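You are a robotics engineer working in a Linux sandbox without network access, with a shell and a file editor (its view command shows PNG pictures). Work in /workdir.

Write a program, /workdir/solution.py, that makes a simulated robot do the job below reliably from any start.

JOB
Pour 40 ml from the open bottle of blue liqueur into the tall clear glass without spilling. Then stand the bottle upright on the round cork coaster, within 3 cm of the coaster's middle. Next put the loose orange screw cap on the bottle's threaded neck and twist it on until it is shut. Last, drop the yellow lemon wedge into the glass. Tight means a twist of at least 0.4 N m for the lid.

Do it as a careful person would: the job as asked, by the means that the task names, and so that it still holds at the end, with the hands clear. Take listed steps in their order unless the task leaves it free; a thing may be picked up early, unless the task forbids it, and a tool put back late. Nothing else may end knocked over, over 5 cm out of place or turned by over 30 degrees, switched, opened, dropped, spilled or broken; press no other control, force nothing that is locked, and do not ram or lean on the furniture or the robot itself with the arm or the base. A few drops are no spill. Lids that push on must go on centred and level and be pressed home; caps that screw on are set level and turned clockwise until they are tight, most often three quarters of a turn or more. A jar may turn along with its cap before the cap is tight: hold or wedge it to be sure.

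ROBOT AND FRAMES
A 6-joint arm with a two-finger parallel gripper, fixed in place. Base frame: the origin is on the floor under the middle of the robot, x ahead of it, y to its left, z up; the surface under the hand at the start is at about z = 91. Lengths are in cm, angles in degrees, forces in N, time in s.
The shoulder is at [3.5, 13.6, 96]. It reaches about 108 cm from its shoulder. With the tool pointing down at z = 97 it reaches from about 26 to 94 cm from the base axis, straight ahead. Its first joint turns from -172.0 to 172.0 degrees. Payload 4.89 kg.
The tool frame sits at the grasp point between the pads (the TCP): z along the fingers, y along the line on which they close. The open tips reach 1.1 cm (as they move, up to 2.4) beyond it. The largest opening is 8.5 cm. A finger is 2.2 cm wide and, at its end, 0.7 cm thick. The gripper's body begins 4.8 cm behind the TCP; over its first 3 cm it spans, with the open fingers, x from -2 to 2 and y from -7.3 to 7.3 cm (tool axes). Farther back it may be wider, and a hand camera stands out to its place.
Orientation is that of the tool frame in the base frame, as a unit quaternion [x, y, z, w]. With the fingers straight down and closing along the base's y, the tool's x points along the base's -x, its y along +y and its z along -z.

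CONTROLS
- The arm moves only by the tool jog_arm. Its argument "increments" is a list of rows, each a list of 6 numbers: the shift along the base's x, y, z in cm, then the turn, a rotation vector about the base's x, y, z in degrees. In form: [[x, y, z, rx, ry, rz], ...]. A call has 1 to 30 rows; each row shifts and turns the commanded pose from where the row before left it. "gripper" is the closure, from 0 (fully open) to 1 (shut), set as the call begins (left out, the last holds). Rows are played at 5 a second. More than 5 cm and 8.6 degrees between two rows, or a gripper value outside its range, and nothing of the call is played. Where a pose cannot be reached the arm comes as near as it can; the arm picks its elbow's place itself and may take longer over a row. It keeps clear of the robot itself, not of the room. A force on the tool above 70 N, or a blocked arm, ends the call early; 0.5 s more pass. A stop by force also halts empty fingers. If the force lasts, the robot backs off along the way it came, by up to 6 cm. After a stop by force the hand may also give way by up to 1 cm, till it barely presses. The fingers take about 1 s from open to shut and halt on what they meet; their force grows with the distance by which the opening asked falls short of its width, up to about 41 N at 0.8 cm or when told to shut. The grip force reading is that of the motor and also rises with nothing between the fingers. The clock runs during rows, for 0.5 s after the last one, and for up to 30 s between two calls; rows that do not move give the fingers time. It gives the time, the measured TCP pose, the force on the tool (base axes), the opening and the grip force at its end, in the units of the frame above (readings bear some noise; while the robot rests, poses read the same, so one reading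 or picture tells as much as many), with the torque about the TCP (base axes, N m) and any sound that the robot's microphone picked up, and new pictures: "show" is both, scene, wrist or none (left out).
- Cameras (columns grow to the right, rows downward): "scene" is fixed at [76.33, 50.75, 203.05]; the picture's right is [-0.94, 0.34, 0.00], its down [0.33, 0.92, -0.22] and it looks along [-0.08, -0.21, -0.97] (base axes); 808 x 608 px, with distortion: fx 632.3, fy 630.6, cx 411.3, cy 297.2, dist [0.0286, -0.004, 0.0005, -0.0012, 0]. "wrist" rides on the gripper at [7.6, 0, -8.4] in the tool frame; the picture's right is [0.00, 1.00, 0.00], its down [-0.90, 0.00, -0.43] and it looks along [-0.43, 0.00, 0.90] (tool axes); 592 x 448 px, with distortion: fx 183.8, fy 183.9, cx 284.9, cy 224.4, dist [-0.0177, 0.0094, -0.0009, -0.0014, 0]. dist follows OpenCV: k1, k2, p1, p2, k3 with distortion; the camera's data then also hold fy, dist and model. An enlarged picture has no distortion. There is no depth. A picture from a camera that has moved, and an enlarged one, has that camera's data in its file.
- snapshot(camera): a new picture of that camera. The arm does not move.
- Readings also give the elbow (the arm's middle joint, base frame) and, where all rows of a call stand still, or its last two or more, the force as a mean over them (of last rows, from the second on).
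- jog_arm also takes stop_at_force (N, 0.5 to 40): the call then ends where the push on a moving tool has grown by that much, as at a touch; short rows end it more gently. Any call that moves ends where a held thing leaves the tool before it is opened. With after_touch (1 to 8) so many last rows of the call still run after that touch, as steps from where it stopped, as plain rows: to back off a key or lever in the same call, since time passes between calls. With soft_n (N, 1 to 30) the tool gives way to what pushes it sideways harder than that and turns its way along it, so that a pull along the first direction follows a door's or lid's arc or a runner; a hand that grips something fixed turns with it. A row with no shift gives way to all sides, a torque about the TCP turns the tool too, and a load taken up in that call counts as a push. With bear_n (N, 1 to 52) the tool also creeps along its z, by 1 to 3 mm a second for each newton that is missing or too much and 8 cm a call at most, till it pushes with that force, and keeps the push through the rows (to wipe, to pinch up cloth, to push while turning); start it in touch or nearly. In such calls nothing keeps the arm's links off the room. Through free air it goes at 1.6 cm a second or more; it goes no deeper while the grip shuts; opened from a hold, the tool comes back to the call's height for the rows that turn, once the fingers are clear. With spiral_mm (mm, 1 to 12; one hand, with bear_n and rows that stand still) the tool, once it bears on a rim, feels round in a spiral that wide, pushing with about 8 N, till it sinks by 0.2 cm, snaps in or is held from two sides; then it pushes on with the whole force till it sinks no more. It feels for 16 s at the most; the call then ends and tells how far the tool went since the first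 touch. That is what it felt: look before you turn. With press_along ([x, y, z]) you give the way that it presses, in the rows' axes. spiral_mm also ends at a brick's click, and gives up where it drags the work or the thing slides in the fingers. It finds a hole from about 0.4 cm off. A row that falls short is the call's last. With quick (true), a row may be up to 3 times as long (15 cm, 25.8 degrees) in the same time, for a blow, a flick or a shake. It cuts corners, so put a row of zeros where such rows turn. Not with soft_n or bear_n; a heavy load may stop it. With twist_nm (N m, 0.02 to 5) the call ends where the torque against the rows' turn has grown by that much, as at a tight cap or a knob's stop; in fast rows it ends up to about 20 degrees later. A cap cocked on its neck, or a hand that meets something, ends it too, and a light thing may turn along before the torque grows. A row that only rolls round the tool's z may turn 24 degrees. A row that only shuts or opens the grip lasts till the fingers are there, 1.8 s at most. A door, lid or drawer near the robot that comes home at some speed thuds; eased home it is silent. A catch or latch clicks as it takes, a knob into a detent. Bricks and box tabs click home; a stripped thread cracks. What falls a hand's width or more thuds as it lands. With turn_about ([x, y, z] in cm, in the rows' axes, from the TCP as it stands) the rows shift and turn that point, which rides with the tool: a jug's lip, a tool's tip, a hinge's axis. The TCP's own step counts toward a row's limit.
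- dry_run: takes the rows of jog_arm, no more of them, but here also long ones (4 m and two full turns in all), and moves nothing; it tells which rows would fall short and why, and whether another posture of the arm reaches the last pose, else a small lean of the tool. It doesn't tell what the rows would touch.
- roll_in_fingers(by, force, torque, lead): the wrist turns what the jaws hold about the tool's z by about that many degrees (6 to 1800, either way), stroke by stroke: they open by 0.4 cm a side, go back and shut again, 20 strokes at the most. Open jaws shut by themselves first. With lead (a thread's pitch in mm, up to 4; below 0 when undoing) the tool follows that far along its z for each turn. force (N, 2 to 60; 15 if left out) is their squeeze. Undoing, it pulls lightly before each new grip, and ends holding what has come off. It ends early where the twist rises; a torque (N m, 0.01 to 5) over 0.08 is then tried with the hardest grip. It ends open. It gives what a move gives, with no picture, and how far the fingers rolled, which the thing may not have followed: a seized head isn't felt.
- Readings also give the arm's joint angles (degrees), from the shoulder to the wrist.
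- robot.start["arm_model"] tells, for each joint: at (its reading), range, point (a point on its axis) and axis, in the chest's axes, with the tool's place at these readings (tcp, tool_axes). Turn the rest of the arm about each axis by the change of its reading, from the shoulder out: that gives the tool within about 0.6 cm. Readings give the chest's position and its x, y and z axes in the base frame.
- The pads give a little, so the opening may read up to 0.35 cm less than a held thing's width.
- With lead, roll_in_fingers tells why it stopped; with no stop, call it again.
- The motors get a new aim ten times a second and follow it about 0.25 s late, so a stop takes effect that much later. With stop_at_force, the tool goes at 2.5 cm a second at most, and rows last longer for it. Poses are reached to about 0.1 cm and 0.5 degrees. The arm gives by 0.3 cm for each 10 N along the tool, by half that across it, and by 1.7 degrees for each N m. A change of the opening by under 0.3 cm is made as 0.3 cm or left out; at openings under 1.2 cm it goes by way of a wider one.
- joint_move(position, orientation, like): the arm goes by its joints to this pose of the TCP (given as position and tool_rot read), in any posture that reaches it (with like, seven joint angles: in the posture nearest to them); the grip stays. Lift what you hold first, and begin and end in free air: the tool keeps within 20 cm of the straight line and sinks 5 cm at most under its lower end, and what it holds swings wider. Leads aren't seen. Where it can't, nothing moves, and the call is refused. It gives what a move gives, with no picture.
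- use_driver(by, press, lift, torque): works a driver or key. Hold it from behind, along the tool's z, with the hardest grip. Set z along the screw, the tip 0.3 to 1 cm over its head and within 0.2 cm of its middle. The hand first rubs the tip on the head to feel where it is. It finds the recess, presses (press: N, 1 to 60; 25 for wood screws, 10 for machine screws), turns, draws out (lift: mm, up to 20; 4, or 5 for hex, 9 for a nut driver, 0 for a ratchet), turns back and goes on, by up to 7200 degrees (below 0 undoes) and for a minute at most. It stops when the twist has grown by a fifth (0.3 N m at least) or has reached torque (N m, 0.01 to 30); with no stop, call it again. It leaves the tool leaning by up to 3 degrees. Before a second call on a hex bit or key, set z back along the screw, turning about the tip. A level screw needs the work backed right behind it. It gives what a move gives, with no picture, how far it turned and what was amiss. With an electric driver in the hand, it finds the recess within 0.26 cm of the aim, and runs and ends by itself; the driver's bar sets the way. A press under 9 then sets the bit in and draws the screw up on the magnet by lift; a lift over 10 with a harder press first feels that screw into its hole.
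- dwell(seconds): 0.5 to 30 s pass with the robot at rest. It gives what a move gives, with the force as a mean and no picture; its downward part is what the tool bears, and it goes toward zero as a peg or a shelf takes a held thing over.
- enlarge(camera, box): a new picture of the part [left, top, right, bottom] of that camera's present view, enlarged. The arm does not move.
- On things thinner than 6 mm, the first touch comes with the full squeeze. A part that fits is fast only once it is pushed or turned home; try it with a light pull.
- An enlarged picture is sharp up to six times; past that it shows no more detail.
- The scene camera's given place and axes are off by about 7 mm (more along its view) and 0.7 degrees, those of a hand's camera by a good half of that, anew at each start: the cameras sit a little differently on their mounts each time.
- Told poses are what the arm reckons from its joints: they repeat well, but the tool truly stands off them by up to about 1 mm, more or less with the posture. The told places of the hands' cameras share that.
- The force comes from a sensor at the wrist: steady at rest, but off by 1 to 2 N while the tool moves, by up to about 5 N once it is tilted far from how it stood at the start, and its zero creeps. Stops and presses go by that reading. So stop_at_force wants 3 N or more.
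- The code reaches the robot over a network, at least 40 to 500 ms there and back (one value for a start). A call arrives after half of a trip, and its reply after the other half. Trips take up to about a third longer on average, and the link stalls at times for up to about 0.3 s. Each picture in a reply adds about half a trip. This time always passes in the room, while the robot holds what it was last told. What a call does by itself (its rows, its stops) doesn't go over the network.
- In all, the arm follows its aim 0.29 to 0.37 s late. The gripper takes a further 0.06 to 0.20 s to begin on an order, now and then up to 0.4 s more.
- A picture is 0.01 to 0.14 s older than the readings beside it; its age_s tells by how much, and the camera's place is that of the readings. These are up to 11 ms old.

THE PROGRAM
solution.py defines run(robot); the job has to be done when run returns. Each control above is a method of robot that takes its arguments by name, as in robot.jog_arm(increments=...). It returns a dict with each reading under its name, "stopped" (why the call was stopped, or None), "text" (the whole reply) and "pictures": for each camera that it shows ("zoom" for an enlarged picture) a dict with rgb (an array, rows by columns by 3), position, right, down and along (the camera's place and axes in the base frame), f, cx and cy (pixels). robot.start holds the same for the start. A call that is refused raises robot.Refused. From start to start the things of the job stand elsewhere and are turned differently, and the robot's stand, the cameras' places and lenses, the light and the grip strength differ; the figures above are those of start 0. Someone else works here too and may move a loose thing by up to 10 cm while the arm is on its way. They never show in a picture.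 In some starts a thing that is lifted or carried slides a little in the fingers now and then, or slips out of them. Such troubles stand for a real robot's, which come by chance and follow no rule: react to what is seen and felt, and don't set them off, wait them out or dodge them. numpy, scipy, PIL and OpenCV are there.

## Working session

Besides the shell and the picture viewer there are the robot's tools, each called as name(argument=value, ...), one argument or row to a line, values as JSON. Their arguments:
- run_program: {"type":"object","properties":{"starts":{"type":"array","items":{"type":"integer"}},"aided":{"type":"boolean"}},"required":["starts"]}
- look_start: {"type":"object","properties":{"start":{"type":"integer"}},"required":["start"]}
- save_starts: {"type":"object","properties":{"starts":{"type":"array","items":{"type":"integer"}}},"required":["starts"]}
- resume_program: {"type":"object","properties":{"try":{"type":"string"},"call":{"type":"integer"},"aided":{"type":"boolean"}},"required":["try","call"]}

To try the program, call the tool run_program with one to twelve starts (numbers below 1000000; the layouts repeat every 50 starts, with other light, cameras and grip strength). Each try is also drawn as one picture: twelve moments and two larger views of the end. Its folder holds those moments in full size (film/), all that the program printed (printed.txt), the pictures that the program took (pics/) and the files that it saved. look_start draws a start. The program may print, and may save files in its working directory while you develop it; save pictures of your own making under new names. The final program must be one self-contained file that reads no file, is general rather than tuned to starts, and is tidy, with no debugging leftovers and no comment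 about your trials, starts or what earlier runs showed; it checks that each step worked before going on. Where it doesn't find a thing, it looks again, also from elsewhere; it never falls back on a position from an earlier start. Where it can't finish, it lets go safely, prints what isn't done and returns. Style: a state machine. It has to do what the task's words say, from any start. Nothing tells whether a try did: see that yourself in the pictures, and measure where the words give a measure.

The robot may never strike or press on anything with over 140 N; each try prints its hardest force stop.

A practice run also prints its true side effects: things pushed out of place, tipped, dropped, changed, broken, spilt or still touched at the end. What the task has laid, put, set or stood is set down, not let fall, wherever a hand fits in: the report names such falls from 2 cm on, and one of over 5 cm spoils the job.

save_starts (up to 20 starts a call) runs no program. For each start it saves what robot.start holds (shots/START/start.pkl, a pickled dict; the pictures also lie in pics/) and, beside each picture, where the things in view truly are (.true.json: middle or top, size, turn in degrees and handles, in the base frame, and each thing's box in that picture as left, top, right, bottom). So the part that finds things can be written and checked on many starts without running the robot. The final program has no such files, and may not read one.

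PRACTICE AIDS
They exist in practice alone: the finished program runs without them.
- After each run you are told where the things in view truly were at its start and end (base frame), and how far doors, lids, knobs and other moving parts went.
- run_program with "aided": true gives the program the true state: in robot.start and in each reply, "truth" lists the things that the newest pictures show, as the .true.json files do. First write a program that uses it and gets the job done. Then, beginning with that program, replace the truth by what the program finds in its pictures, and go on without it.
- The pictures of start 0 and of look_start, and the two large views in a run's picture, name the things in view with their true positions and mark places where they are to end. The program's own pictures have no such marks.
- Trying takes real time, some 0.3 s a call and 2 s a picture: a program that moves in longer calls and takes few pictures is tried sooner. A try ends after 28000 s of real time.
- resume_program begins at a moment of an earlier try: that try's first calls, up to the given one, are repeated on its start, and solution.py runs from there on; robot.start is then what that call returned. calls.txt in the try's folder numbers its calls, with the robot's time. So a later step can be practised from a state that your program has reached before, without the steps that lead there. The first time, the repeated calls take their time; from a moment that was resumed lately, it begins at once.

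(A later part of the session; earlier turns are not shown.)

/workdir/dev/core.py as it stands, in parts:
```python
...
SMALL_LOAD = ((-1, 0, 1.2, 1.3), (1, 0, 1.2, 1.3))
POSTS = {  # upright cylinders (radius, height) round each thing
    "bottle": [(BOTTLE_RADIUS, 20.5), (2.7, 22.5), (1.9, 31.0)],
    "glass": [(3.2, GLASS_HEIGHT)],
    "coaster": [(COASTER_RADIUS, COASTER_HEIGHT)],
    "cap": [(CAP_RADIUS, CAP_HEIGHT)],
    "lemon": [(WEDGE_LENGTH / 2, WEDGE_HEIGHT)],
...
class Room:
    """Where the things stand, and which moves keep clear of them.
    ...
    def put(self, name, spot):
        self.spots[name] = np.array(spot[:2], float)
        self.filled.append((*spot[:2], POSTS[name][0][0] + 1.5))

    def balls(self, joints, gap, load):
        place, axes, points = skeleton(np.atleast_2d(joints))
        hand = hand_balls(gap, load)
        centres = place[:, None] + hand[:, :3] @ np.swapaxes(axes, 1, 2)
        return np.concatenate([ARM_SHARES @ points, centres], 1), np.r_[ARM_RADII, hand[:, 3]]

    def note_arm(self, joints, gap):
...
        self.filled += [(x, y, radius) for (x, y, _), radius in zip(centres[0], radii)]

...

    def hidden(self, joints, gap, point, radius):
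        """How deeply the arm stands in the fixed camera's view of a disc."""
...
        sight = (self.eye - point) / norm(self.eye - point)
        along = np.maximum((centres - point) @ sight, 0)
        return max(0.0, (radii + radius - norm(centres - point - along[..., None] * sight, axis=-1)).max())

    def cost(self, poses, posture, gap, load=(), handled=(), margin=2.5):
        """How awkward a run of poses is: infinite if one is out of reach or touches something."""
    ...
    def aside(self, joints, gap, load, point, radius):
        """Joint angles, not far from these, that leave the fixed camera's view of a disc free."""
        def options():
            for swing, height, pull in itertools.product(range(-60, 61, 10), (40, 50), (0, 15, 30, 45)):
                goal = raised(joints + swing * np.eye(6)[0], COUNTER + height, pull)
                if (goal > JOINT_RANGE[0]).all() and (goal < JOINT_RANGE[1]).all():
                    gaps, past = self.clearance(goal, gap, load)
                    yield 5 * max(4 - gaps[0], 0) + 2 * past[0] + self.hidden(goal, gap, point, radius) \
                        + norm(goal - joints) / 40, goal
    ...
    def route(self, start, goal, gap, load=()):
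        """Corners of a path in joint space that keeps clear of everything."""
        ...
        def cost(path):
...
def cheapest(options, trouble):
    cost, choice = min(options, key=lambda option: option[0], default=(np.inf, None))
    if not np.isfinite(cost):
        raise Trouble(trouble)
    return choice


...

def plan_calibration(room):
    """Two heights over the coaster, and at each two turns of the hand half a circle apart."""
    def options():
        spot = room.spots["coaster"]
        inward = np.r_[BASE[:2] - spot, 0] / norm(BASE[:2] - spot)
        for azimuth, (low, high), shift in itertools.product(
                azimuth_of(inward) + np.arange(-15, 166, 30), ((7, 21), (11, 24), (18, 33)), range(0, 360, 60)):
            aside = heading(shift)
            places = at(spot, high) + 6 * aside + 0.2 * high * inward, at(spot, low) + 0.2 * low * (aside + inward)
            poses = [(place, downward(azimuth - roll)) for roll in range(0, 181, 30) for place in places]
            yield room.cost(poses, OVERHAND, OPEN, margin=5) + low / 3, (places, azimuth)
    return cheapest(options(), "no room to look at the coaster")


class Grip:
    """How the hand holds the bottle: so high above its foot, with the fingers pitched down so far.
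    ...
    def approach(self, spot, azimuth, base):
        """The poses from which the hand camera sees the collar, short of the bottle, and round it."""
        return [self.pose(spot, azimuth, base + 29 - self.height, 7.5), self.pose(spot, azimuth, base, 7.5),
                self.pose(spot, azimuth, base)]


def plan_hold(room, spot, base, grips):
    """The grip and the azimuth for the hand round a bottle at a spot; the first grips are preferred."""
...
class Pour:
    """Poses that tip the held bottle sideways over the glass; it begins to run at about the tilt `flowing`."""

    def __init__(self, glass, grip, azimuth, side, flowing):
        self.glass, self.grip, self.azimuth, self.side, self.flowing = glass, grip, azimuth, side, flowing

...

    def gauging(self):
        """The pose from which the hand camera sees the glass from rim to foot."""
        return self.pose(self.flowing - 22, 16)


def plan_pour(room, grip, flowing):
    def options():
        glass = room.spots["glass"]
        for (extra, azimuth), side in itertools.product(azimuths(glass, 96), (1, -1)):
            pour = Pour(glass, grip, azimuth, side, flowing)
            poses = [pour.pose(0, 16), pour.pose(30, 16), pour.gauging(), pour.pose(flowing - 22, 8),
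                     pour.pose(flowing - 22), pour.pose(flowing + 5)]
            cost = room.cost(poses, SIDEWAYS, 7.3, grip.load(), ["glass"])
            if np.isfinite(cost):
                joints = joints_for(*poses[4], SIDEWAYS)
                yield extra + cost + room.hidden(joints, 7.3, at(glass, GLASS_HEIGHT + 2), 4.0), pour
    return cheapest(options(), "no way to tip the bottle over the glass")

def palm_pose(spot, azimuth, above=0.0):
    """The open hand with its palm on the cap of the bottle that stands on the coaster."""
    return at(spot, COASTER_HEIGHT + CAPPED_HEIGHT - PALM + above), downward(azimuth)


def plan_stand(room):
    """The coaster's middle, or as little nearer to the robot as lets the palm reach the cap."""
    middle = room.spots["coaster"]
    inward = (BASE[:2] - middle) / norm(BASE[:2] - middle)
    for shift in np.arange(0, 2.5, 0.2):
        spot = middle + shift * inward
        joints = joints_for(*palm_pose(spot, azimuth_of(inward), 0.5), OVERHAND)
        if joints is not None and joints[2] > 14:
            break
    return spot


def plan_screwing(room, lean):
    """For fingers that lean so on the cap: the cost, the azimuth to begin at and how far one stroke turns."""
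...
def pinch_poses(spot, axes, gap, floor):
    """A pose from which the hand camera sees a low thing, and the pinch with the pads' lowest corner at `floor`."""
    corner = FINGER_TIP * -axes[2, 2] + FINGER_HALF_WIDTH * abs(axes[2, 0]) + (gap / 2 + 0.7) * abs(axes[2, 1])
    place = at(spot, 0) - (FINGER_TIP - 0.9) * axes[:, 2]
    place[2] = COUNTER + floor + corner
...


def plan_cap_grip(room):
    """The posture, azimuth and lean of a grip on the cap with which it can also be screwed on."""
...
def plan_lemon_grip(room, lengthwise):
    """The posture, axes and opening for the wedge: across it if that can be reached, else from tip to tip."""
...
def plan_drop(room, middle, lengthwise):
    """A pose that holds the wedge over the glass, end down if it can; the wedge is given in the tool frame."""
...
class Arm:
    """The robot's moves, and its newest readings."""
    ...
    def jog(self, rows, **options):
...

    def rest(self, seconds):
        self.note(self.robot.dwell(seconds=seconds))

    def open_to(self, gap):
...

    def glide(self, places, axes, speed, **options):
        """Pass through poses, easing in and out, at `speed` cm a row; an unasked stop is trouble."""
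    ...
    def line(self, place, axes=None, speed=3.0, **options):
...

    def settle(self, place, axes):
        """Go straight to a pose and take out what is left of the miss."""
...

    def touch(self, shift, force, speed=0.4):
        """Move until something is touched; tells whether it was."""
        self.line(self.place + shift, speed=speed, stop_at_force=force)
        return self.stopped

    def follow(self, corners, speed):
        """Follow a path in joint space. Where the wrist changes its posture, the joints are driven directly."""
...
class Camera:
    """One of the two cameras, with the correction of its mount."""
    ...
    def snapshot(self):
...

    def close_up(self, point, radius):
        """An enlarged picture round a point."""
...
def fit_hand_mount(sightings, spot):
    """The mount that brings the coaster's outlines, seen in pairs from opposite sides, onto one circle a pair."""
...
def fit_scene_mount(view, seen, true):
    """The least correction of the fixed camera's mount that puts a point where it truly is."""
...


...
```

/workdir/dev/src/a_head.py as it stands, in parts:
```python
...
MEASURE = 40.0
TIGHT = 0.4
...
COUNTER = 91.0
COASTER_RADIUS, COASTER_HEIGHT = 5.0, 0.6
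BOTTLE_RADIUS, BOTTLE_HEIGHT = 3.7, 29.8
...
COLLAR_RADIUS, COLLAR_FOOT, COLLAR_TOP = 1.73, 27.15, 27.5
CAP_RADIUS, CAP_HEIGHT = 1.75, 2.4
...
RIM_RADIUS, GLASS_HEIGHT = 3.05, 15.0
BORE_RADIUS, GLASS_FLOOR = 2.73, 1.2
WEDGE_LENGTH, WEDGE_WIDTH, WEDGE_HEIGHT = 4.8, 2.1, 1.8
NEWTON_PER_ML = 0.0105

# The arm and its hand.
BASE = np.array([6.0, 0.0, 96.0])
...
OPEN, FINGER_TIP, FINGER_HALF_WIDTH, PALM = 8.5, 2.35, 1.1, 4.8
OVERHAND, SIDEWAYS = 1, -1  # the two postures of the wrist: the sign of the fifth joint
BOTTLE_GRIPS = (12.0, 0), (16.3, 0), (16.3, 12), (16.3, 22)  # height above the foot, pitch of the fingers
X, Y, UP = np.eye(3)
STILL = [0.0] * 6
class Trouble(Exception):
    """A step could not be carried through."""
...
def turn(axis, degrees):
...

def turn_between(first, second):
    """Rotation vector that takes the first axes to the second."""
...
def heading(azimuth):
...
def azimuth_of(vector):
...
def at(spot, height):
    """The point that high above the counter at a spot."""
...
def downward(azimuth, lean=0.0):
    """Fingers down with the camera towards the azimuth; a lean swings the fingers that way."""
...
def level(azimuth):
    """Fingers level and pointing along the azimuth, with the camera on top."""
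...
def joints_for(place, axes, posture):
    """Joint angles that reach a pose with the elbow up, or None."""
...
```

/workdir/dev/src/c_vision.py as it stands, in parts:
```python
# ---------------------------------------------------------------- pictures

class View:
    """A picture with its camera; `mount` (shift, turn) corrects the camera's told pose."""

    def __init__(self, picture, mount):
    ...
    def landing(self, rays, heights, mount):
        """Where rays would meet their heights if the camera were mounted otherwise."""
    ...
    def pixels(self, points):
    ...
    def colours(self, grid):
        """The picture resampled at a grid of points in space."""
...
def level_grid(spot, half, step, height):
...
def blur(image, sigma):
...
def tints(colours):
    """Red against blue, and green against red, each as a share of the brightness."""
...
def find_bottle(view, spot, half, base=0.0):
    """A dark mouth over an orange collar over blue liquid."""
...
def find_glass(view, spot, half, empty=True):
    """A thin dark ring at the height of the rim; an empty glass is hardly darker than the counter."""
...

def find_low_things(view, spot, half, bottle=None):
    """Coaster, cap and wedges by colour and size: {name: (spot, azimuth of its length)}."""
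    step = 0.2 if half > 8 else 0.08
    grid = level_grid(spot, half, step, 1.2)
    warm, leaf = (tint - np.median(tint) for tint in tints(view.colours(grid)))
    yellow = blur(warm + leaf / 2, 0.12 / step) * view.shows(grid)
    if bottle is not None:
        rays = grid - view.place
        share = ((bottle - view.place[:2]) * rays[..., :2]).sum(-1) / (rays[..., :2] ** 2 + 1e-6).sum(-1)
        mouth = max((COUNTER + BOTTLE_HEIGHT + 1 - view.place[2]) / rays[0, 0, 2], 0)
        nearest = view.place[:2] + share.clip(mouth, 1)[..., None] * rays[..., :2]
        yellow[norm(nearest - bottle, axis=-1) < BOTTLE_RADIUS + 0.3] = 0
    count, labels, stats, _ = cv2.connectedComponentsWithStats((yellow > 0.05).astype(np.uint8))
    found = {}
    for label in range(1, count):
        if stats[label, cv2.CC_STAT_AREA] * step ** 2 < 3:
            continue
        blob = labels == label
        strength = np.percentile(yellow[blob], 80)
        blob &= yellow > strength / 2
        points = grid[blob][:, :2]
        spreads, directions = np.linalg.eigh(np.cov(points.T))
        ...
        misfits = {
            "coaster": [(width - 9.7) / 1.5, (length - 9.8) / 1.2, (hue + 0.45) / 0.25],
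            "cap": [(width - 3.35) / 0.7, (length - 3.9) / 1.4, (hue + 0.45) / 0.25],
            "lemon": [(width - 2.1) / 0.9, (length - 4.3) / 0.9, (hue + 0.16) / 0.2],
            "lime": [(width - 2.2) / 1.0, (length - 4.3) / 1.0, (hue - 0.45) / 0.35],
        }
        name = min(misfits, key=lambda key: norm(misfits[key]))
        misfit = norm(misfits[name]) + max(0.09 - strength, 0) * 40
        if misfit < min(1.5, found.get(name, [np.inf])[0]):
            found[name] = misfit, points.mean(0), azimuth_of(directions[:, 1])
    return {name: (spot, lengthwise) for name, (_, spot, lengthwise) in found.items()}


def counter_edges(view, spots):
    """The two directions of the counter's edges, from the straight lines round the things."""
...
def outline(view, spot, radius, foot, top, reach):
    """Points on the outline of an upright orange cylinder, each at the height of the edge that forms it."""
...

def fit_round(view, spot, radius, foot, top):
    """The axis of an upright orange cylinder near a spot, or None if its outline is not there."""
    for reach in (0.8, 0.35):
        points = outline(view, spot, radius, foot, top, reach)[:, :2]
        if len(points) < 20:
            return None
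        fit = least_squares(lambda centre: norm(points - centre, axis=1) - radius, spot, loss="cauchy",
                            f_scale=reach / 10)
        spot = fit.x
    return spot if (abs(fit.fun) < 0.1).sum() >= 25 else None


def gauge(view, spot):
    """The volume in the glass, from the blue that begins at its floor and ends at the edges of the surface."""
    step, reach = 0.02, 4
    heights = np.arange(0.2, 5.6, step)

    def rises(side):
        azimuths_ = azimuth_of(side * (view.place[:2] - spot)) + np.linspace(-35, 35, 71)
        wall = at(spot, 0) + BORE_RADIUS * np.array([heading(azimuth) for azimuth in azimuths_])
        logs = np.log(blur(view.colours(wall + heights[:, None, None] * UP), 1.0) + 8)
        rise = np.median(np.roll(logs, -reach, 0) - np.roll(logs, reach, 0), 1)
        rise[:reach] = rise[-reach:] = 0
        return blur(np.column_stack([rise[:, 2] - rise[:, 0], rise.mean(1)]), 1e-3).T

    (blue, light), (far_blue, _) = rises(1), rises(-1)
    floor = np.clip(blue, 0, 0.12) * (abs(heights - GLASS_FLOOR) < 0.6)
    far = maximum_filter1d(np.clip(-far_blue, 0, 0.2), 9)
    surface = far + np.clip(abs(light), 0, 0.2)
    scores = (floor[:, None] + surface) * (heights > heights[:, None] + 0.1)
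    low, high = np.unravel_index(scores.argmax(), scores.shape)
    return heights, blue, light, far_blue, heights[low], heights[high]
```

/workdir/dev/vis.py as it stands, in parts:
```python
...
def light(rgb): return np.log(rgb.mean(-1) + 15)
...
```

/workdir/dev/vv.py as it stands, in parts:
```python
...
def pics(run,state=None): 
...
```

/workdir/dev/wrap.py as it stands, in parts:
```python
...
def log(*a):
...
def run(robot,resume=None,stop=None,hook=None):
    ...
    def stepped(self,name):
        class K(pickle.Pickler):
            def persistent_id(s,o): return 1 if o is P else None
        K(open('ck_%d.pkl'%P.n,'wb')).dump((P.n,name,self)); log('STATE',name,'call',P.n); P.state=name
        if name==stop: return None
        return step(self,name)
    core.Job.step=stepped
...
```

View /workdir/dev/m.jpg

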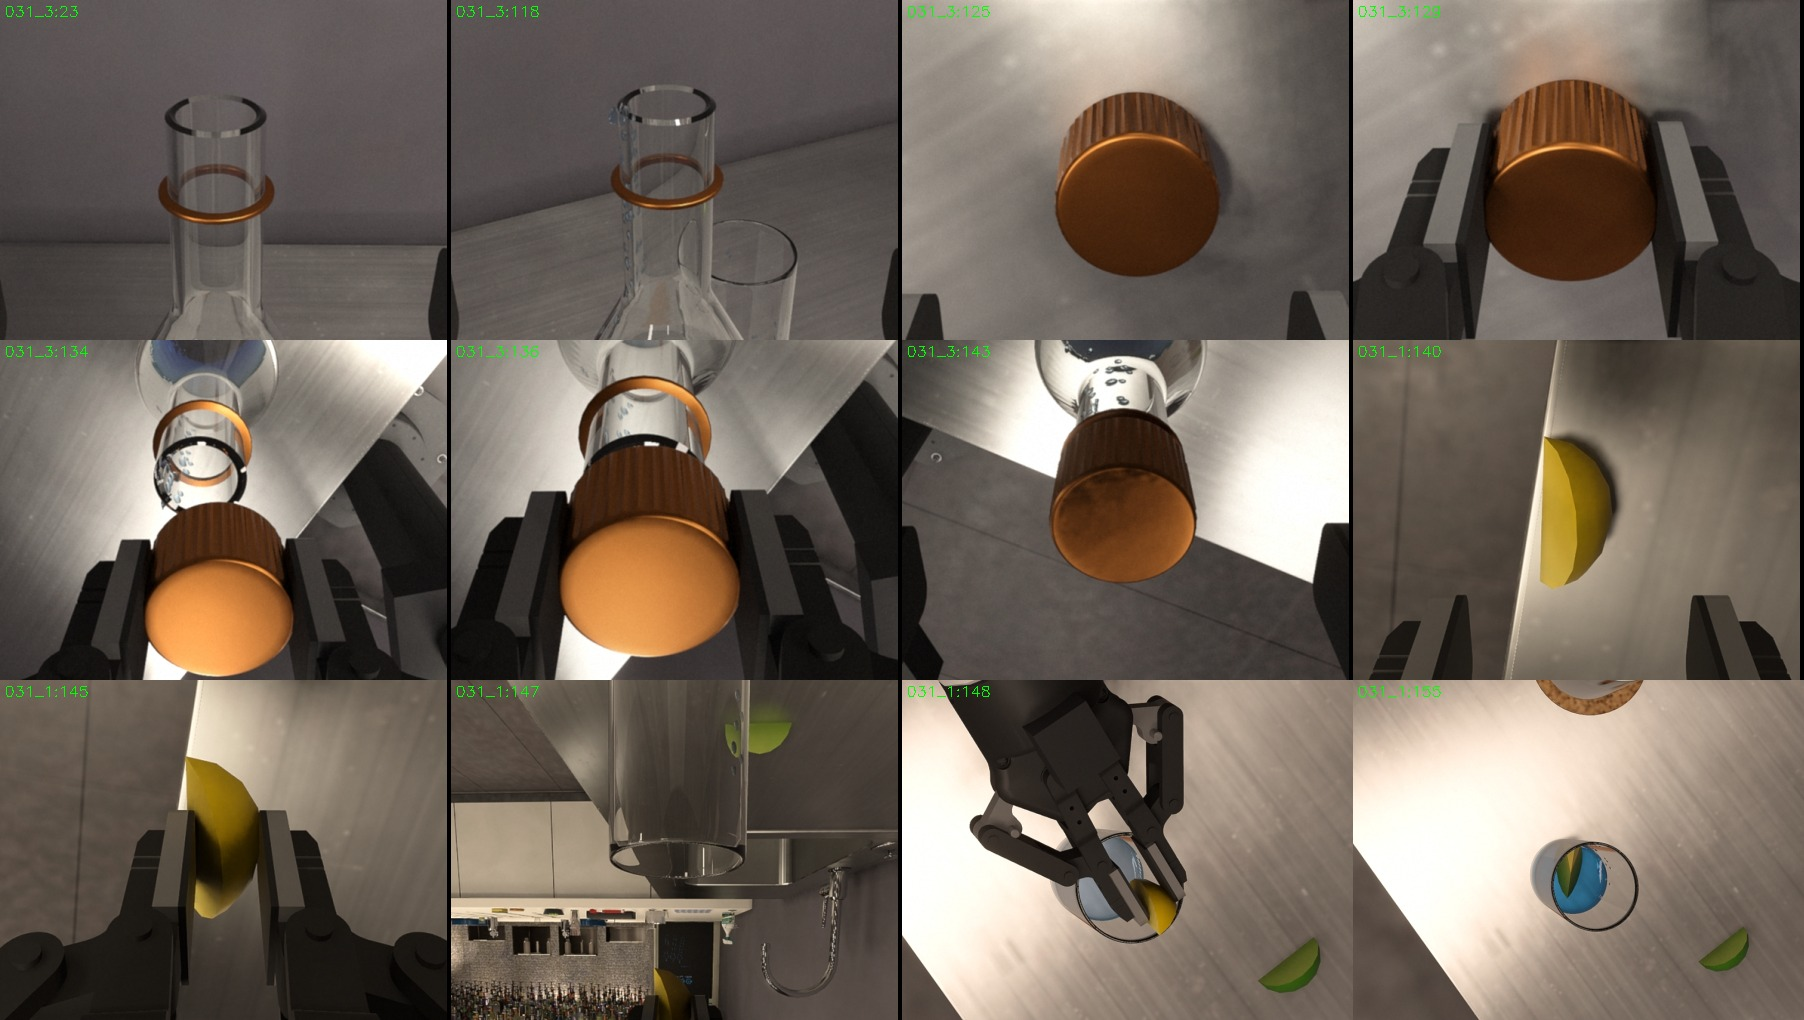

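```bash
cd /workdir; python - <<'E'
s=open('dev/src/a_head.py').read()
s=s.replace('''BORE_RADIUS, GLASS_FLOOR = 2.73, 1.2''','''BORE_RADIUS, GLASS_FLOOR, MENISCUS = 2.85, 1.2, 0.08''')
s=s.replace('''NEWTON_PER_ML = 0.0105
''','''
# The liqueur runs at FLOW * (degrees past the tilt that brings it to the lip) ** 1.5 ml a second.
FLOW, ML_PER_DEGREE = 4.2, 45.0
''')
open('dev/src/a_head.py','w').write(s)

s=open('dev/src/c_vision.py').read()
s=s[:s.index('def gauge(')]
s=s.replace('''def find_low_things(view, spot, half, bottle=None):
    """Coaster, cap and wedges by colour and size: {name: (spot, azimuth of its length)}."""
    step = 0.2 if half > 8 else 0.08
    grid = level_grid(spot, half, step, 1.2)''','''def find_low_things(view, spot, half, covered):
    """Coaster, cap and wedges by colour and size: {name: (spot, azimuth of its length)}.

    What lies behind the upright cylinders (spot, radius, height) in `covered` is left out.
    """
    step = 0.2 if half > 8 else 0.08
    grid = level_grid(spot, half, step, LOW)''')
s=s.replace('''    if bottle is not None:
        rays = grid - view.place
        share = ((bottle - view.place[:2]) * rays[..., :2]).sum(-1) / (rays[..., :2] ** 2 + 1e-6).sum(-1)
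        mouth = max((COUNTER + BOTTLE_HEIGHT + 1 - view.place[2]) / rays[0, 0, 2], 0)
        nearest = view.place[:2] + share.clip(mouth, 1)[..., None] * rays[..., :2]
        yellow[norm(nearest - bottle, axis=-1) < BOTTLE_RADIUS + 0.3] = 0
''','''    rays = grid - view.place
    for axis, radius, height in covered:
        share = ((axis - view.place[:2]) * rays[..., :2]).sum(-1) / (rays[..., :2] ** 2 + 1e-6).sum(-1)
        top = max((COUNTER + height - view.place[2]) / rays[0, 0, 2], 0)
        nearest = view.place[:2] + share.clip(top, 1)[..., None] * rays[..., :2]
        yellow[norm(nearest - axis, axis=-1) < radius] = 0
''')
s=s.replace('''        if misfit < min(1.5, found.get(name, [np.inf])[0]):
            found[name] = misfit, points.mean(0), azimuth_of(directions[:, 1])''','''        rank = misfit + norm(points.mean(0) - spot) / half
        if misfit < 1.5 and rank < found.get(name, [np.inf])[0]:
            found[name] = rank, points.mean(0), azimuth_of(directions[:, 1])''')
s=s.replace('''# ---------------------------------------------------------------- pictures
''','''# ---------------------------------------------------------------- pictures

LOW = 0.9  # height at which coaster, cap and wedges are looked for

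''')
s=s[:s.index('def fit_round(')]
s+='''def fit_round(view, spot, radius, foot, top, reaches):
    """The axis of an upright orange cylinder near a spot and the points of its outline; None if it isn't there."""
    for reach in reaches:
        points = outline(view, spot, radius, foot, top, reach)
        if len(points) < 20:
            return None, points
        fit = least_squares(lambda centre: norm(points[:, :2] - centre, axis=1) - radius, spot, loss="cauchy",
                            f_scale=reach / 8)
        spot = fit.x
    return spot if (abs(fit.fun) < reach / 4).sum() >= 22 else None, points


def find_collar(view, middle, axes, shifts):
    """The one among the shifts that lays a ring, square to axes[:, 0], on the bottle's orange collar; or None."""
    warm = blur(tints(view.rgb)[0], 1.0)
    angles = np.radians(np.arange(0, 360, 10))
    ring = np.column_stack([0 * angles, np.cos(angles), np.sin(angles)]) @ axes.T
    points = middle + shifts.reshape(-1, 1, 3) + (COLLAR_RADIUS - 0.13) * ring
    width = int(0.8 * view.focal[0] / norm(middle - view.place)) | 1
    thin = cv2.morphologyEx(warm, cv2.MORPH_TOPHAT, cv2.getStructuringElement(cv2.MORPH_ELLIPSE, (width, width)))
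    score = cv2.remap(np.clip(thin / 0.15, 0, 1), view.pixels(points).astype(np.float32), None, cv2.INTER_LINEAR).mean(1)
    weights = np.maximum(score - 0.92 * score.max(), 0)
    return weights @ shifts.reshape(-1, 3) / weights.sum() if score.max() > 0.5 else None


def find_neck(view, spot, base):
    """The axis of the standing bottle, to a millimetre, from a close-up of its collar; or None."""
    shifts = level_grid((0, 0), 3.0, 0.1, -COUNTER)
    shift = find_collar(view, at(spot, base + (COLLAR_FOOT + COLLAR_TOP) / 2), level(0), shifts)
    if shift is None:
        return None
    return fit_round(view, spot + shift[:2], COLLAR_RADIUS, base + COLLAR_FOOT, base + COLLAR_TOP, (0.4, 0.3))[0]


def gauge(view, spot):
    """The volume in the glass, from the blue that begins at its floor and ends at the edges of the surface."""
    heights = np.arange(0.2, 5.6, 0.02)

    def rises(side):
        wall = np.array([heading(azimuth_of(side * (view.place[:2] - spot)) + off) for off in range(-35, 36)])
        logs = np.log(blur(view.colours(at(spot, 0) + BORE_RADIUS * wall + heights[:, None, None] * UP), 1.0) + 8)
        rise = np.pad(np.median(logs[8:] - logs[:-8], 1), ((4, 4), (0, 0)))
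        return rise[:, 2] - rise[:, 0], rise.mean(1)

    (blue, light), (far_blue, _) = rises(1), rises(-1)
    floor = np.clip(blue, 0, 0.12) * (abs(heights - GLASS_FLOOR) < 0.6)
    far = maximum_filter1d(np.clip(-far_blue, 0, 0.2), 9)
    surface = far + np.clip(-light, 0, 0.2)
    scores = (floor[:, None] + surface) * (heights > heights[:, None] + 0.1)
    low, high = np.unravel_index(scores.argmax(), scores.shape)
    dbg("gauge %.2f %.2f floor %.3f far %.3f light %.3f" % (heights[low], heights[high], floor[low], far[high], light[high]))
    if far[high] < 0.03:
        return 0.0
    return np.pi * BORE_RADIUS ** 2 * (heights[high] - heights[low] - MENISCUS)


'''
open('dev/src/c_vision.py','w').write(s)

s=open('dev/src/b_room.py').read()
s=s.replace('''    def hidden(self, joints, gap, point, radius):
        """How deeply the arm stands in the fixed camera's view of a disc."""
        centres, radii = self.balls(joints, gap, ())''','''    def hidden(self, joints, gap, load, point, radius):
        """How deeply the arm stands in the fixed camera's view of a disc."""
        centres, radii = self.balls(joints, gap, load)''')
s=s.replace('self.hidden(goal, gap, point, radius)','self.hidden(goal, gap, load, point, radius)')
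s=s.replace('room.hidden(joints, 7.3, at(glass, GLASS_HEIGHT + 2), 4.0)','room.hidden(joints, 7.3, (), at(glass, GLASS_HEIGHT + 2), 4.0)')
s=s.replace('''def plan_calibration(room):''','''def plan_overview(room, spot):
    """A pose from which the hand camera looks down on a part of the counter."""
    def options():
        outward = azimuth_of(spot - BASE[:2])
        for height, lean in itertools.product((26, 38), (0, 20, 40)):
            axes = downward(outward + 180, -lean)
            pose = at(spot, height) - height * np.tan(np.radians(lean + 10)) * heading(outward), axes
            yield room.cost([pose], OVERHAND, OPEN, margin=6) + lean / 10 + height / 10, pose
    return cheapest(options(), "no place to look from")


def plan_calibration(room):''')
s=s.replace('''def plan_stand(room):''','''def plan_palm(room):
    """The azimuth that leaves most room to turn clockwise, and the hand's joint angles clear above the cap."""
    def options():
        spot = room.spots["bottle"]
        across = heading(azimuth_of(spot - BASE[:2]) - 90)
        for azimuth, lean in itertools.product(range(0, 360, 10), (0, 10, 20, 30)):
            place, axes = palm_pose(spot, azimuth, 7.5)
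            low = joints_for(*palm_pose(spot, azimuth, 0.6), OVERHAND)
            high = joints_for(place, turn(across, lean) @ axes, OVERHAND)
            if low is not None and high is not None and high[2] > 12 and abs(high[5] - low[5]) < 30:
                yield low[5] + 3 * lean, (azimuth, high)
    return cheapest(options(), "the palm does not reach the cap")


def plan_stand(room):''')
s=s.replace('''    def gauging(self):
        """The pose from which the hand camera sees the glass from rim to foot."""
        return self.pose(self.flowing - 22, 16)
''','''    def ready(self, back=0.0):
        """Tipped, but well short of running. Drawn back by BACK, the hand camera sees the level."""
        return self.pose(self.flowing - 22, back)
''').replace('''    def __init__(self, glass, grip, azimuth, side, flowing):''','''    BACK = 16.0

    def __init__(self, glass, grip, azimuth, side, flowing):''').replace('''            poses = [pour.pose(0, 16), pour.pose(30, 16), pour.gauging(), pour.pose(flowing - 22, 8),
                     pour.pose(flowing - 22), pour.pose(flowing + 5)]''','''            poses = [pour.pose(0, Pour.BACK), pour.pose(30, Pour.BACK), pour.ready(Pour.BACK),
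                     pour.ready(Pour.BACK / 2), pour.ready(), pour.pose(flowing + 5)]''')
s=s.replace('''def palm_pose(''','''def outflow(past, seconds):
    """The volume that runs out of the bottle in that time when it is tilted so far past the lip."""
    past = np.maximum(past, 1e-6)
    return ML_PER_DEGREE * (past - (past ** -0.5 + FLOW * seconds / (2 * ML_PER_DEGREE)) ** -2)


def palm_pose(''')
open('dev/src/b_room.py','w').write(s)

s=open('dev/src/d_robot.py').read()
s=s.replace('''    def touch(self, shift, force, speed=0.4):''','''    def unload(self):
        """Take back what the arm has given under a push from below."""
        for _ in range(3):
            if self.force[2] > 4:
                self.jog([[0, 0, self.force[2] * 0.05 / 5, 0, 0, 0]] * 5)

    def touch(self, shift, force, speed=0.4):''')
open('dev/src/d_robot.py','w').write(s)
E
cat > dev/src/e_job.py <<'E'
# ---------------------------------------------------------------- the job

HEIGHTS = {"bottle": BOTTLE_HEIGHT, "glass": GLASS_HEIGHT, "coaster": LOW, "cap": LOW, "lemon": LOW, "lime": LOW}
HELD_GAPS = {"bottle": (6.7, 7.8), "cap": (3.1, 3.7), "lemon": (1.1, 5.0)}
WORK_AREA = [BASE[:2] + reach * heading(azimuth)[:2] for reach in (58, 86) for azimuth in (12, -12, 36, 60)]
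STEPS = {"poured": "pour the measure", "stood": "stand the bottle on the coaster", "capped": "put the cap on",
         "tight": "twist the cap tight", "garnished": "drop the lemon wedge into the glass"}


class Job:
    """A state machine: each state is a method that returns the name of the next one."""

    def __init__(self, robot):
        self.arm = Arm(robot)
        self.scene, self.hand = Camera(self.arm, "scene"), Camera(self.arm, "wrist")
        self.room = Room(self.scene.first.place)
        self.room.note_arm(self.arm.joints, OPEN)
        self.seen = {}  # where the fixed camera last saw each thing that stands on the counter
        self.lengthwise = 0.0  # azimuth of the lemon wedge
        self.base = 0.0  # height of the bottle's foot above the counter
        self.calibrated, self.done = False, set()
        self.holding, self.grip, self.pour = None, None, None
        self.poured, self.brim = 0.0, None  # brim: the tilt that brings the liqueur to the lip, at the least

    def run(self, state):
        troubles = 0
        while state:
            try:
                state = self.step(state)
            except (Trouble, self.arm.robot.Refused) as trouble:
                print(f"{state}: {trouble}")
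                dbg("TROUBLE", trouble)
                troubles += 1
                state = "recover" if troubles <= 4 else None

    def step(self, state):
        return getattr(self, state)()

    def next_state(self):
        if not self.calibrated:
            return "calibrate"
        if "stood" not in self.done:
            if self.holding != "bottle":
                return "take_bottle"
            return "stand_bottle" if "poured" in self.done else "aim"
        if "capped" not in self.done:
            return "set_cap" if self.holding else "take_cap"
        if "tight" not in self.done:
            return "tighten_cap"
        if "garnished" not in self.done:
            return "drop_lemon" if self.holding else "take_lemon"
        return "finish"

    # ------------------------------------------------------------ looking

    def find(self, view, name, spot, half):
        if name == "bottle":
            return find_bottle(view, spot, half, self.base)
        if name == "glass":
            return find_glass(view, spot, half, empty=half > 15 and not self.poured)
        covered = [(self.room.spots["bottle"], BOTTLE_RADIUS + 0.3, 31)] if "bottle" in self.room.spots else []
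        if "stood" in self.done:
            covered.append((self.room.spots["coaster"], COASTER_RADIUS + 0.7, LOW))
        spot, lengthwise = find_low_things(view, spot, half + POSTS[name][0][0] + 1, covered).get(name, (None, 0))
        if name == "lemon" and spot is not None:
            self.lengthwise = lengthwise
        return spot

    def top(self, name):
        return at(self.room.spots[name], HEIGHTS[name] + self.base * (name == "bottle"))

    def hides(self, point, radius):
        return self.room.hidden(self.arm.joints, self.arm.gap, self.load(), point, radius) > 1.5

    def note(self, name, spot):
        self.seen[name] = spot
        self.room.put(name, spot)

    def watch(self):
        """Look at all that stands on the counter; returns the names of the things that have been moved."""
        view, moved = self.scene.snapshot(), []
        for name, before in self.seen.items():
            if not self.hides(self.top(name), POSTS[name][-1][0]):
                spot = self.find(view, name, before, 12)
                if spot is None:
                    dbg("missed", name)
                if spot is not None and norm(spot - before) > 1.2:
                    dbg("moved", name, before, spot, TRUE.get(name, {}).get("centre"))
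                    self.note(name, spot)
                    moved.append(name)
        return moved

    def search(self, name):
        """Find a thing anew: where it was and then all over, with the fixed camera and then from the hand."""
        dbg("search", name)
        last = [self.room.spots[name]] if name in self.room.spots else []
        for camera, spot in itertools.product((self.scene, self.hand), last + WORK_AREA):
            point = at(spot, HEIGHTS[name])
            if camera is self.hand and self.holding != "bottle":
                self.travel(plan_overview(self.room, spot), OVERHAND)
            elif self.hides(point, 12):
                self.stand_aside(point, 12)
            found = self.find(camera.close_up(point, 22), name, spot, 17)
            if found is not None:
                dbg("found", name, found, TRUE.get(name, {}).get("centre"))
                return self.note(name, found)
        raise Trouble(f"the {name} is nowhere to be seen")

    # ------------------------------------------------------------ moving

    def load(self):
        return self.grip.load() if self.holding == "bottle" else SMALL_LOAD if self.holding else ()

    def go(self, joints):
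        corners = self.room.route(self.arm.joints, joints, self.arm.gap, self.load())
        self.arm.follow(corners, 3.2 if self.holding else 4.4)
        self.check_hold()

    def travel(self, pose, posture):
        joints = joints_for(*pose, posture)
        if joints is None:
            raise Trouble("a pose is out of reach")
        self.go(joints)

    def stand_aside(self, point, radius):
        self.go(self.room.aside(self.arm.joints, self.arm.gap, self.load(), point, radius))

    def holds(self, name):
        return HELD_GAPS[name][0] < self.arm.gap < HELD_GAPS[name][1]

    def check_hold(self):
        if self.holding and not self.holds(self.holding):
            raise Trouble(f"the {self.holding} is not in the fingers")

    def take(self, name, lift):
        """Shut the fingers on a thing and lift it."""
        self.arm.open_to(0)
        self.holding, self.origin = name, self.room.spots.pop(name)
        self.seen.pop(name, None)
        self.check_hold()
        self.arm.line(self.arm.place + lift * UP, speed=1.2)
        self.check_hold()

    def tilt(self):
        return np.degrees(np.arccos(np.clip((self.arm.axes @ turn(Y, self.grip.pitch))[2, 0], -1, 1)))

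    def tip(self, tilt, back):
        self.arm.glide(*zip(*[self.pour.pose(angle, back) for angle in np.linspace(self.tilt(), tilt, 12)]), 3.2)

    def right_bottle(self):
        """Draw the bottle back from the glass and bring it upright."""
        if norm(self.arm.place - self.pour.ready()[0]) < Pour.BACK / 2:
            self.tip(self.pour.flowing - 22, 0)
            self.arm.line(*self.pour.ready(Pour.BACK))
        self.tip(0, Pour.BACK)
        self.pour = None

    # ------------------------------------------------------------ states

    def survey(self):
        view, middle = self.scene.first, np.mean(WORK_AREA, 0)
        for name in HEIGHTS:
            spot = self.find(view, name, middle, 58)
            if spot is not None:
                self.note(name, spot)
        self.room.edges = counter_edges(view, WORK_AREA)
        for name in HEIGHTS:
            if name not in self.seen and name != "lime":
                self.search(name)
        return "calibrate"

    def calibrate(self):
        """Correct the hand camera's mount on the coaster, and then the fixed camera's."""
        places, azimuth = plan_calibration(self.room)
        self.travel((places[0], downward(azimuth)), OVERHAND)
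        spot = self.find(self.hand.snapshot(), "coaster", self.room.spots["coaster"], 14)
        if spot is None or norm(spot - self.room.spots["coaster"]) > 5:
            self.search("coaster")
            return "calibrate"
        sightings = []
        for pair, roll in ((0, 0), (1, 0), (1, 180), (0, 180)):
            if pair and roll:
                self.arm.jog([[0, 0, 0, 0, 0, -20]] * 9)
            self.arm.line(places[pair], downward(azimuth - roll))
            view = self.hand.close_up(at(spot, COASTER_HEIGHT), COASTER_RADIUS + 1.5)
            centre, points = fit_round(view, spot, COASTER_RADIUS, 0.0, COASTER_HEIGHT, (2.0, 1.0))
            if centre is None or norm(centre - spot) > 2:
                self.search("coaster")
                return "calibrate"
            sightings.append((view, points, pair))
        self.hand.mount, spot, miss = fit_hand_mount(sightings, spot)
        dbg("mount", self.hand.mount, spot, miss, TRUE.get("coaster", {}).get("centre"))
        before = self.seen["coaster"]
        self.search("coaster")
        if miss > 0.06 or norm(self.seen["coaster"] - before) > 1.2:
            return "calibrate"
        view = self.scene.first
        self.scene.mount = fit_scene_mount(view, at(self.seen["coaster"], LOW), spot)
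        for name, seen in self.seen.items():
            point = at(seen, HEIGHTS[name])
            self.note(name, view.landing(view.rays(point), point[2], self.scene.mount))
        self.room.put("coaster", spot)
        self.calibrated = True
        return "take_bottle"

    def take_bottle(self):
        arm, spot = self.arm, self.room.spots["bottle"]
        self.grip, azimuth = plan_hold(self.room, spot, self.base, [Grip(*grip) for grip in BOTTLE_GRIPS])
        self.travel(self.grip.approach(spot, azimuth, self.base)[0], SIDEWAYS)
        if self.watch():
            return "take_bottle"
        spot = find_neck(self.hand.close_up(self.top("bottle") - 2 * UP, 5), spot, self.base)
        dbg("collar", spot, TRUE.get("bottle", {}).get("centre"))
        if spot is None:
            self.search("bottle")
            return "take_bottle"
        self.room.put("bottle", spot)
        look, short, around = self.grip.approach(spot, azimuth, self.base)
        arm.line(*short)
        if "bottle" in self.watch():
            arm.line(*look)
            return "take_bottle"
        arm.line(*around, speed=1.2)
        arm.rest(0.5)
        empty = arm.force[2]
        self.take("bottle", 4)
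        arm.rest(0.5)
        dbg("weight", empty - arm.force[2])
        if self.brim is None:
            self.brim = 82.9 - 1.6 * (empty - arm.force[2] - 10.4)
        return self.next_state()

    def aim(self):
        self.pour = None
        pour = plan_pour(self.room, self.grip, self.brim + 2)
        self.travel(pour.pose(0, Pour.BACK), SIDEWAYS)
        if self.watch():
            return "aim"
        self.pour = pour
        self.tip(pour.flowing - 22, Pour.BACK)
        return "line_up"

    def line_up(self):
        """Bring the mouth over the glass, as the fixed camera sees the two."""
        arm, pour, grip = self.arm, self.pour, self.grip
        arm.line(*pour.ready())
        self.check_hold()
        axes = arm.axes @ turn(Y, grip.pitch)
        reach = (COLLAR_FOOT + COLLAR_TOP) / 2 - grip.height
        collar = arm.place + reach * axes[:, 0]
        view = self.scene.close_up((collar + self.top("glass")) / 2, 10)
        glass = self.find(view, "glass", pour.glass, 3)
        span = np.arange(-4, 4.05, 0.1)
        shift = find_collar(view, collar, axes, span[:, None, None] * axes[:, 0] + span[:, None] * axes[:, 2])
        dbg("line up", glass, TRUE.get("glass", {}).get("centre"), None if shift is None else shift @ axes)
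        if glass is None or shift is None:
            self.right_bottle()
            self.search("glass")
            return "aim"
        along, _, beyond = shift @ axes
        grip.height -= along
        grip.pitch -= np.degrees(np.arctan2(beyond, reach))
        moved = norm(glass - pour.glass)
        pour.glass = glass
        self.note("glass", glass)
        return "line_up" if max(moved, norm(shift)) > 1.0 else "dose"

    def dose(self):
        """Pour part of what is missing, by the clock, and then read the level."""
        arm, pour = self.arm, self.pour
        missing = MEASURE - self.poured
        portion = missing if missing < 12 else 0.75 * missing
        self.tip(self.brim + (np.clip((portion / 14) ** (2 / 3), 0.55, 1.3) if self.poured else 1.8), 0)
        began, tilt = arm.time, self.tilt()
        waits = np.arange(21)
        wait = waits[abs(outflow(tilt - self.brim, 1.0 + 0.2 * waits) - portion).argmin()]
        places, axes = map(np.array, zip(*[pour.pose(tilt - back) for back in (0, 1.5, 4, 8, 13, 17, 20, 22)]))
        arm.jog([STILL] * wait + np.hstack([np.diff(places, axis=0), turn_between(axes[:-1], axes[1:])]).tolist())
        seconds = arm.time - began - 1.2
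        arm.line(*pour.ready(Pour.BACK))
        self.check_hold()
        volume = gauge(self.hand.close_up(at(pour.glass, 2.5), 4.0), pour.glass)
        pasts = np.arange(0, 5, 0.01)
        past = pasts[abs(outflow(pasts, seconds) - max(volume - self.poured, 1.0)).argmin()]
        dbg("DOSE tilt %.2f brim %.2f wait %d seconds %.2f predicted %.1f got %.1f volume %.1f past %.2f" % (tilt, self.brim, wait, seconds, outflow(tilt - self.brim, seconds), volume - self.poured, volume, past))
        self.brim = max(tilt - past, self.brim - 1.0) + max(volume - self.poured, 0) / ML_PER_DEGREE
        self.poured = volume
        if volume < MEASURE - 1.8:
            return "line_up"
        self.done.add("poured")
        self.right_bottle()
        return "stand_bottle"

    def stand_bottle(self):
        arm, spot = self.arm, plan_stand(self.room)
        _, azimuth = plan_hold(self.room, spot, COASTER_HEIGHT, [self.grip])
        self.travel(self.grip.pose(spot, azimuth, 4.0), SIDEWAYS)
        view = self.scene.close_up(self.top("coaster"), 9)
        coaster = fit_round(view, self.room.spots["coaster"], COASTER_RADIUS, 0.0, COASTER_HEIGHT, (1.0, 0.7))[0]
        dbg("coaster", coaster, TRUE.get("coaster", {}).get("centre"))
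        if coaster is None or norm(coaster - self.room.spots["coaster"]) > 0.8:
            before = self.seen["coaster"]
            self.search("coaster")
            if norm(self.seen["coaster"] - before) > 0.8:
                return "stand_bottle"
            self.travel(self.grip.pose(spot, azimuth, 4.0), SIDEWAYS)
        if not arm.touch(-5.5 * UP, 6):
            raise Trouble("the bottle did not come to rest")
        arm.open_to(OPEN)
        self.holding, self.base = None, COASTER_HEIGHT
        self.note("bottle", spot)
        arm.line(arm.place - 7.5 * heading(azimuth), speed=1.5)
        arm.line(*self.grip.approach(spot, azimuth, self.base)[0])
        spot = find_neck(self.hand.close_up(self.top("bottle") - 2 * UP, 5), spot, self.base)
        dbg("collar", spot, TRUE.get("bottle", {}).get("centre"))
        if spot is None:
            raise Trouble("the bottle does not stand where it was put")
        self.note("bottle", spot)
        if norm(spot - self.room.spots["coaster"]) < 2.8:
            self.done.add("stood")
            del self.seen["coaster"]
        return self.next_state()

    def take_cap(self):
        arm = self.arm
        posture, azimuth, self.lean = plan_cap_grip(self.room)
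        axes = downward(azimuth, self.lean)
        arm.open_to(5.5)
        self.travel(pinch_poses(self.room.spots["cap"], axes, 5.5, 0.5)[0], posture)
        view = self.hand.close_up(self.top("cap"), 4.5)
        spot = fit_round(view, self.room.spots["cap"], CAP_RADIUS, 0, CAP_HEIGHT, (1.2, 0.6, 0.3))[0]
        dbg("cap", spot, TRUE.get("cap", {}).get("centre"))
        if spot is None:
            self.search("cap")
            return "take_cap"
        self.room.put("cap", spot)
        look, pinch = pinch_poses(spot, axes, 5.5, 0.5)
        arm.line(*look)
        arm.line(*pinch, speed=1.0, stop_at_force=8)
        if arm.stopped:
            raise Trouble("the fingers came down on something")
        self.cap = (at(spot, 0) - arm.place) @ arm.axes * (1, 0, 1)
        self.take("cap", 7)
        self.hand.close_up(arm.place + arm.axes @ self.cap + UP, 3.5)
        return "set_cap"

    def set_cap(self):
        arm = self.arm
        _, azimuth, stroke = plan_screwing(self.room, self.lean)
        axes = downward(azimuth, self.lean)
        mouth = self.top("bottle")
        self.travel((mouth + 3 * UP - axes @ self.cap, axes), OVERHAND)
        view = self.hand.close_up(mouth + 1 * UP, 5)
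        spot = find_neck(view, mouth[:2], self.base)
        foot = arm.place + arm.axes @ self.cap
        cap = fit_round(view, foot[:2], CAP_RADIUS, foot[2] - COUNTER, foot[2] - COUNTER + CAP_HEIGHT, (0.6, 0.3))[0]
        dbg("collar", spot, TRUE.get("bottle", {}).get("centre"), "cap", foot, cap, TRUE.get("cap", {}).get("centre"))
        if spot is None:
            self.search("bottle")
            return "set_cap"
        self.room.put("bottle", spot)
        arm.settle(self.top("bottle") + 0.8 * UP - axes @ self.cap, axes)
        arm.touch(-3.5 * UP, 5, 0.3)
        dbg("sunk", self.top("bottle") - arm.place - arm.axes @ self.cap, self.lean, stroke)
        rows = [STILL] * 3 + [[0, 0, 0, 0, 0, -8]] * (stroke // 8)
        while rows:
            arm.jog(rows[:30], bear_n=15, twist_nm=0.15, turn_about=(arm.axes @ self.cap).tolist(),
                    press_along=[0, 0, -1])
            rows = [] if arm.stopped else rows[30:]
        sunk = self.top("bottle") - arm.place - arm.axes @ self.cap
        dbg("sunk", sunk)
        arm.unload()
        if sunk[2] < 1.4:
            arm.line(arm.place + (3 + sunk[2]) * UP, speed=1.0)
            return "set_cap"
        arm.open_to(OPEN)
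        self.holding = None
        self.done.add("capped")
        del self.seen["bottle"]
        return "tighten_cap"

    def tighten_cap(self):
        """Turn the cap with the palm, pressing so hard that the bottle holds until the cap is tight."""
        arm, spot = self.arm, self.room.spots["bottle"]
        azimuth, above = plan_palm(self.room)
        if norm(arm.place - self.top("bottle")) < 4:
            arm.follow([arm.joints, above], 4.4)
        else:
            self.go(above)
        arm.follow([arm.joints, joints_for(*palm_pose(spot, azimuth, 0.6), OVERHAND)], 3.0)
        arm.settle(*palm_pose(spot, azimuth, 0.6))
        zero = arm.torque[2]
        arm.touch(-2.5 * UP, 6)
        arm.jog([STILL] * 4 + [[0, 0, 0, 0, 0, -8]] * 26, bear_n=25, twist_nm=0.18)
        arm.jog([STILL] * 10, bear_n=52)
        twists = []
        while arm.joints[5] < 150 and len(twists) < 6 and min(twists[-2:] + [len(twists) - 1]) < TIGHT + 0.04:
            arm.jog([[0, 0, (arm.force[2] - 62) * 0.01, 0, 0, 0]] * 4 + [[0, 0, 0, 0, 0, -2]] * 9)
            twists.append(arm.torque[2] - zero)
        proud = arm.place[2] - palm_pose(spot, 0)[0][2]
        dbg("twists", twists, "proud", proud, "rel", (TRUE["bottle"]["yaw"] - TRUE["cap"]["yaw"] + 180) % 360 - 180 if "cap" in TRUE else None)
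        arm.unload()
        arm.follow([arm.joints, np.r_[above[:5], np.clip(arm.joints[5], -150, 150)]], 3.0)
        if twists and max(twists) > TIGHT and proud < 0.35:
            self.done.add("tight")
        return self.next_state()

    def take_lemon(self):
        arm, before = self.arm, self.room.spots["lemon"]
        posture, axes, gap = plan_lemon_grip(self.room, self.lengthwise)
        planned = self.lengthwise
        self.travel(pinch_poses(before, axes, gap, 0.2)[0], posture)
        arm.open_to(gap)
        spot = self.find(self.hand.close_up(self.top("lemon"), 5), "lemon", before, 3)
        dbg("lemon", spot, self.lengthwise, TRUE.get("lemon", {}).get("centre"), TRUE.get("lemon", {}).get("yaw"), gap)
        if spot is None:
            self.search("lemon")
            return "take_lemon"
        self.room.put("lemon", spot)
        if norm(spot - before) > 1.5 or abs((self.lengthwise - planned + 90) % 180 - 90) > 12:
            return "take_lemon"
        look, pinch = pinch_poses(spot, axes, gap, 0.2)
        arm.line(*look)
        arm.line(*pinch, speed=1.0, stop_at_force=8)
        if arm.stopped:
            raise Trouble("the fingers came down on something")
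        self.wedge = (at(spot, LOW) - arm.place) @ arm.axes * (1, 0, 1), heading(self.lengthwise) @ arm.axes
        self.take("lemon", 6)
        return "drop_lemon"

    def drop_lemon(self):
        arm = self.arm
        posture, place, axes = plan_drop(self.room, *self.wedge)
        self.travel((place + 5 * UP, axes), posture)
        self.hand.close_up(self.top("glass"), 6)
        glass = self.find(self.scene.close_up(self.top("glass"), 9), "glass", self.room.spots["glass"], 3)
        dbg("glass", glass, TRUE.get("glass", {}).get("centre"))
        if glass is None or norm(glass - self.room.spots["glass"]) > 0.8:
            before = self.room.spots["glass"]
            self.search("glass")
            if norm(self.room.spots["glass"] - before) > 0.8:
                return "drop_lemon"
            self.travel((place + 5 * UP, axes), posture)
        arm.line(place, axes, speed=1.5)
        self.check_hold()
        arm.open_to(arm.gap + 2.5)
        self.holding = None
        arm.line(place + 5 * UP)
        self.stand_aside(self.top("glass"), 12)
        self.scene.close_up(self.top("glass") - 7 * UP, 12)
        self.done.add("garnished")
        return "finish"

    def finish(self):
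        return None

    def recover(self):
        """Get the hand clear, find out what it still holds and where things are, and go on."""
        arm = self.arm
        arm.rest(0.5)
        arm.unload()
        lost = self.holding if self.holding and not self.holds(self.holding) else None
        if lost:
            self.holding, self.pour = None, None
            arm.open_to(OPEN if lost == "bottle" else 5.5)
            self.room.put(lost, arm.place if arm.place[2] > COUNTER + 20 else self.origin)
        if self.pour:
            self.right_bottle()
        if not self.holding:
            arm.line(arm.place - 7 * arm.axes[:, 2], speed=1.5)
        if lost:
            self.search(lost)
        self.watch()
        return self.next_state()


def run(robot):
    Job(robot).run("survey")
E
sh dev/build.sh; cat > solution.py <<'E'
import sys; sys.path.insert(0,'/workdir/dev')
import wrap
def run(robot): wrap.run(robot)
E
python - <<'E'
s=open('/workdir/dev/wrap.py').read()
s=s.replace("        if name==stop: return None\n","        if name==stop or P.n>330: return None\n")
open('/workdir/dev/wrap.py','w').write(s)
E
cat > dev/g3.py <<'E'
from vv import *
import core; core.dbg=print
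for k in (1,2,3):
    run='031_start%d'%k
    for st,i,base in (('take_bottle',1,0),('stand_bottle',-1,0.6),('set_cap',0,0.6)):
        v=view(run,pics(run,st)[i]); t=v.T['bottle'][:2]; s=find_neck(v,t+(0.7,-0.9),base); print(st,None if s is None else s-t,end=' ')
    v=view(run,pics(run,'stand_bottle')[0]); t=v.T['coaster'][:2]; s,p=fit_round(v,t,5,0,0.6,(1,0.7)); print('coaster',None if s is None else s-t,len(p))
    v=view(run,pics(run,'aim')[2]); p,axes=v.d['tool']; span=np.arange(-4,4.05,0.1); sh=find_collar(v,p+15.3*axes[:,0],axes,span[:,None,None]*axes[:,0]+span[:,None]*axes[:,2]); print(sh,find_glass(v,v.T['glass'],3,False)-v.T['glass'][:2])
    for n in pics(run,'aim')[1:2]+pics(run,'dose')[::2]: v=view(run,n); print('%.1f'%gauge(v,v.d['spots']['glass']))
E
cd dev; python g3.py
```

```text
take_bottle [-0.02  0.07] stand_bottle [-0.04  0.07] set_cap [-0.11  0.05] coaster [0.13 0.13] 56Traceback (most recent call last):
  File "/workdir/dev/g3.py", line 8, in <module>
    v=view(run,pics(run,'aim')[2]); p,axes=v.d['tool']; span=np.arange(-4,4.05,0.1); sh=find_collar(v,p+15.3*axes[:,0],axes,span[:,None,None]*axes[:,0]+span[:,None]*axes[:,2]); print(sh,find_glass(v,v.T['glass'],3,False)-v.T['glass'][:2])
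                                                                                                                                                                                          ~~~~~~~~~~~~~~~~~~~~~~~~~~~~~~~~~~^~~~~~~~~~~~~~~~~
TypeError: unsupported operand type(s) for -: 'NoneType' and 'float'
```

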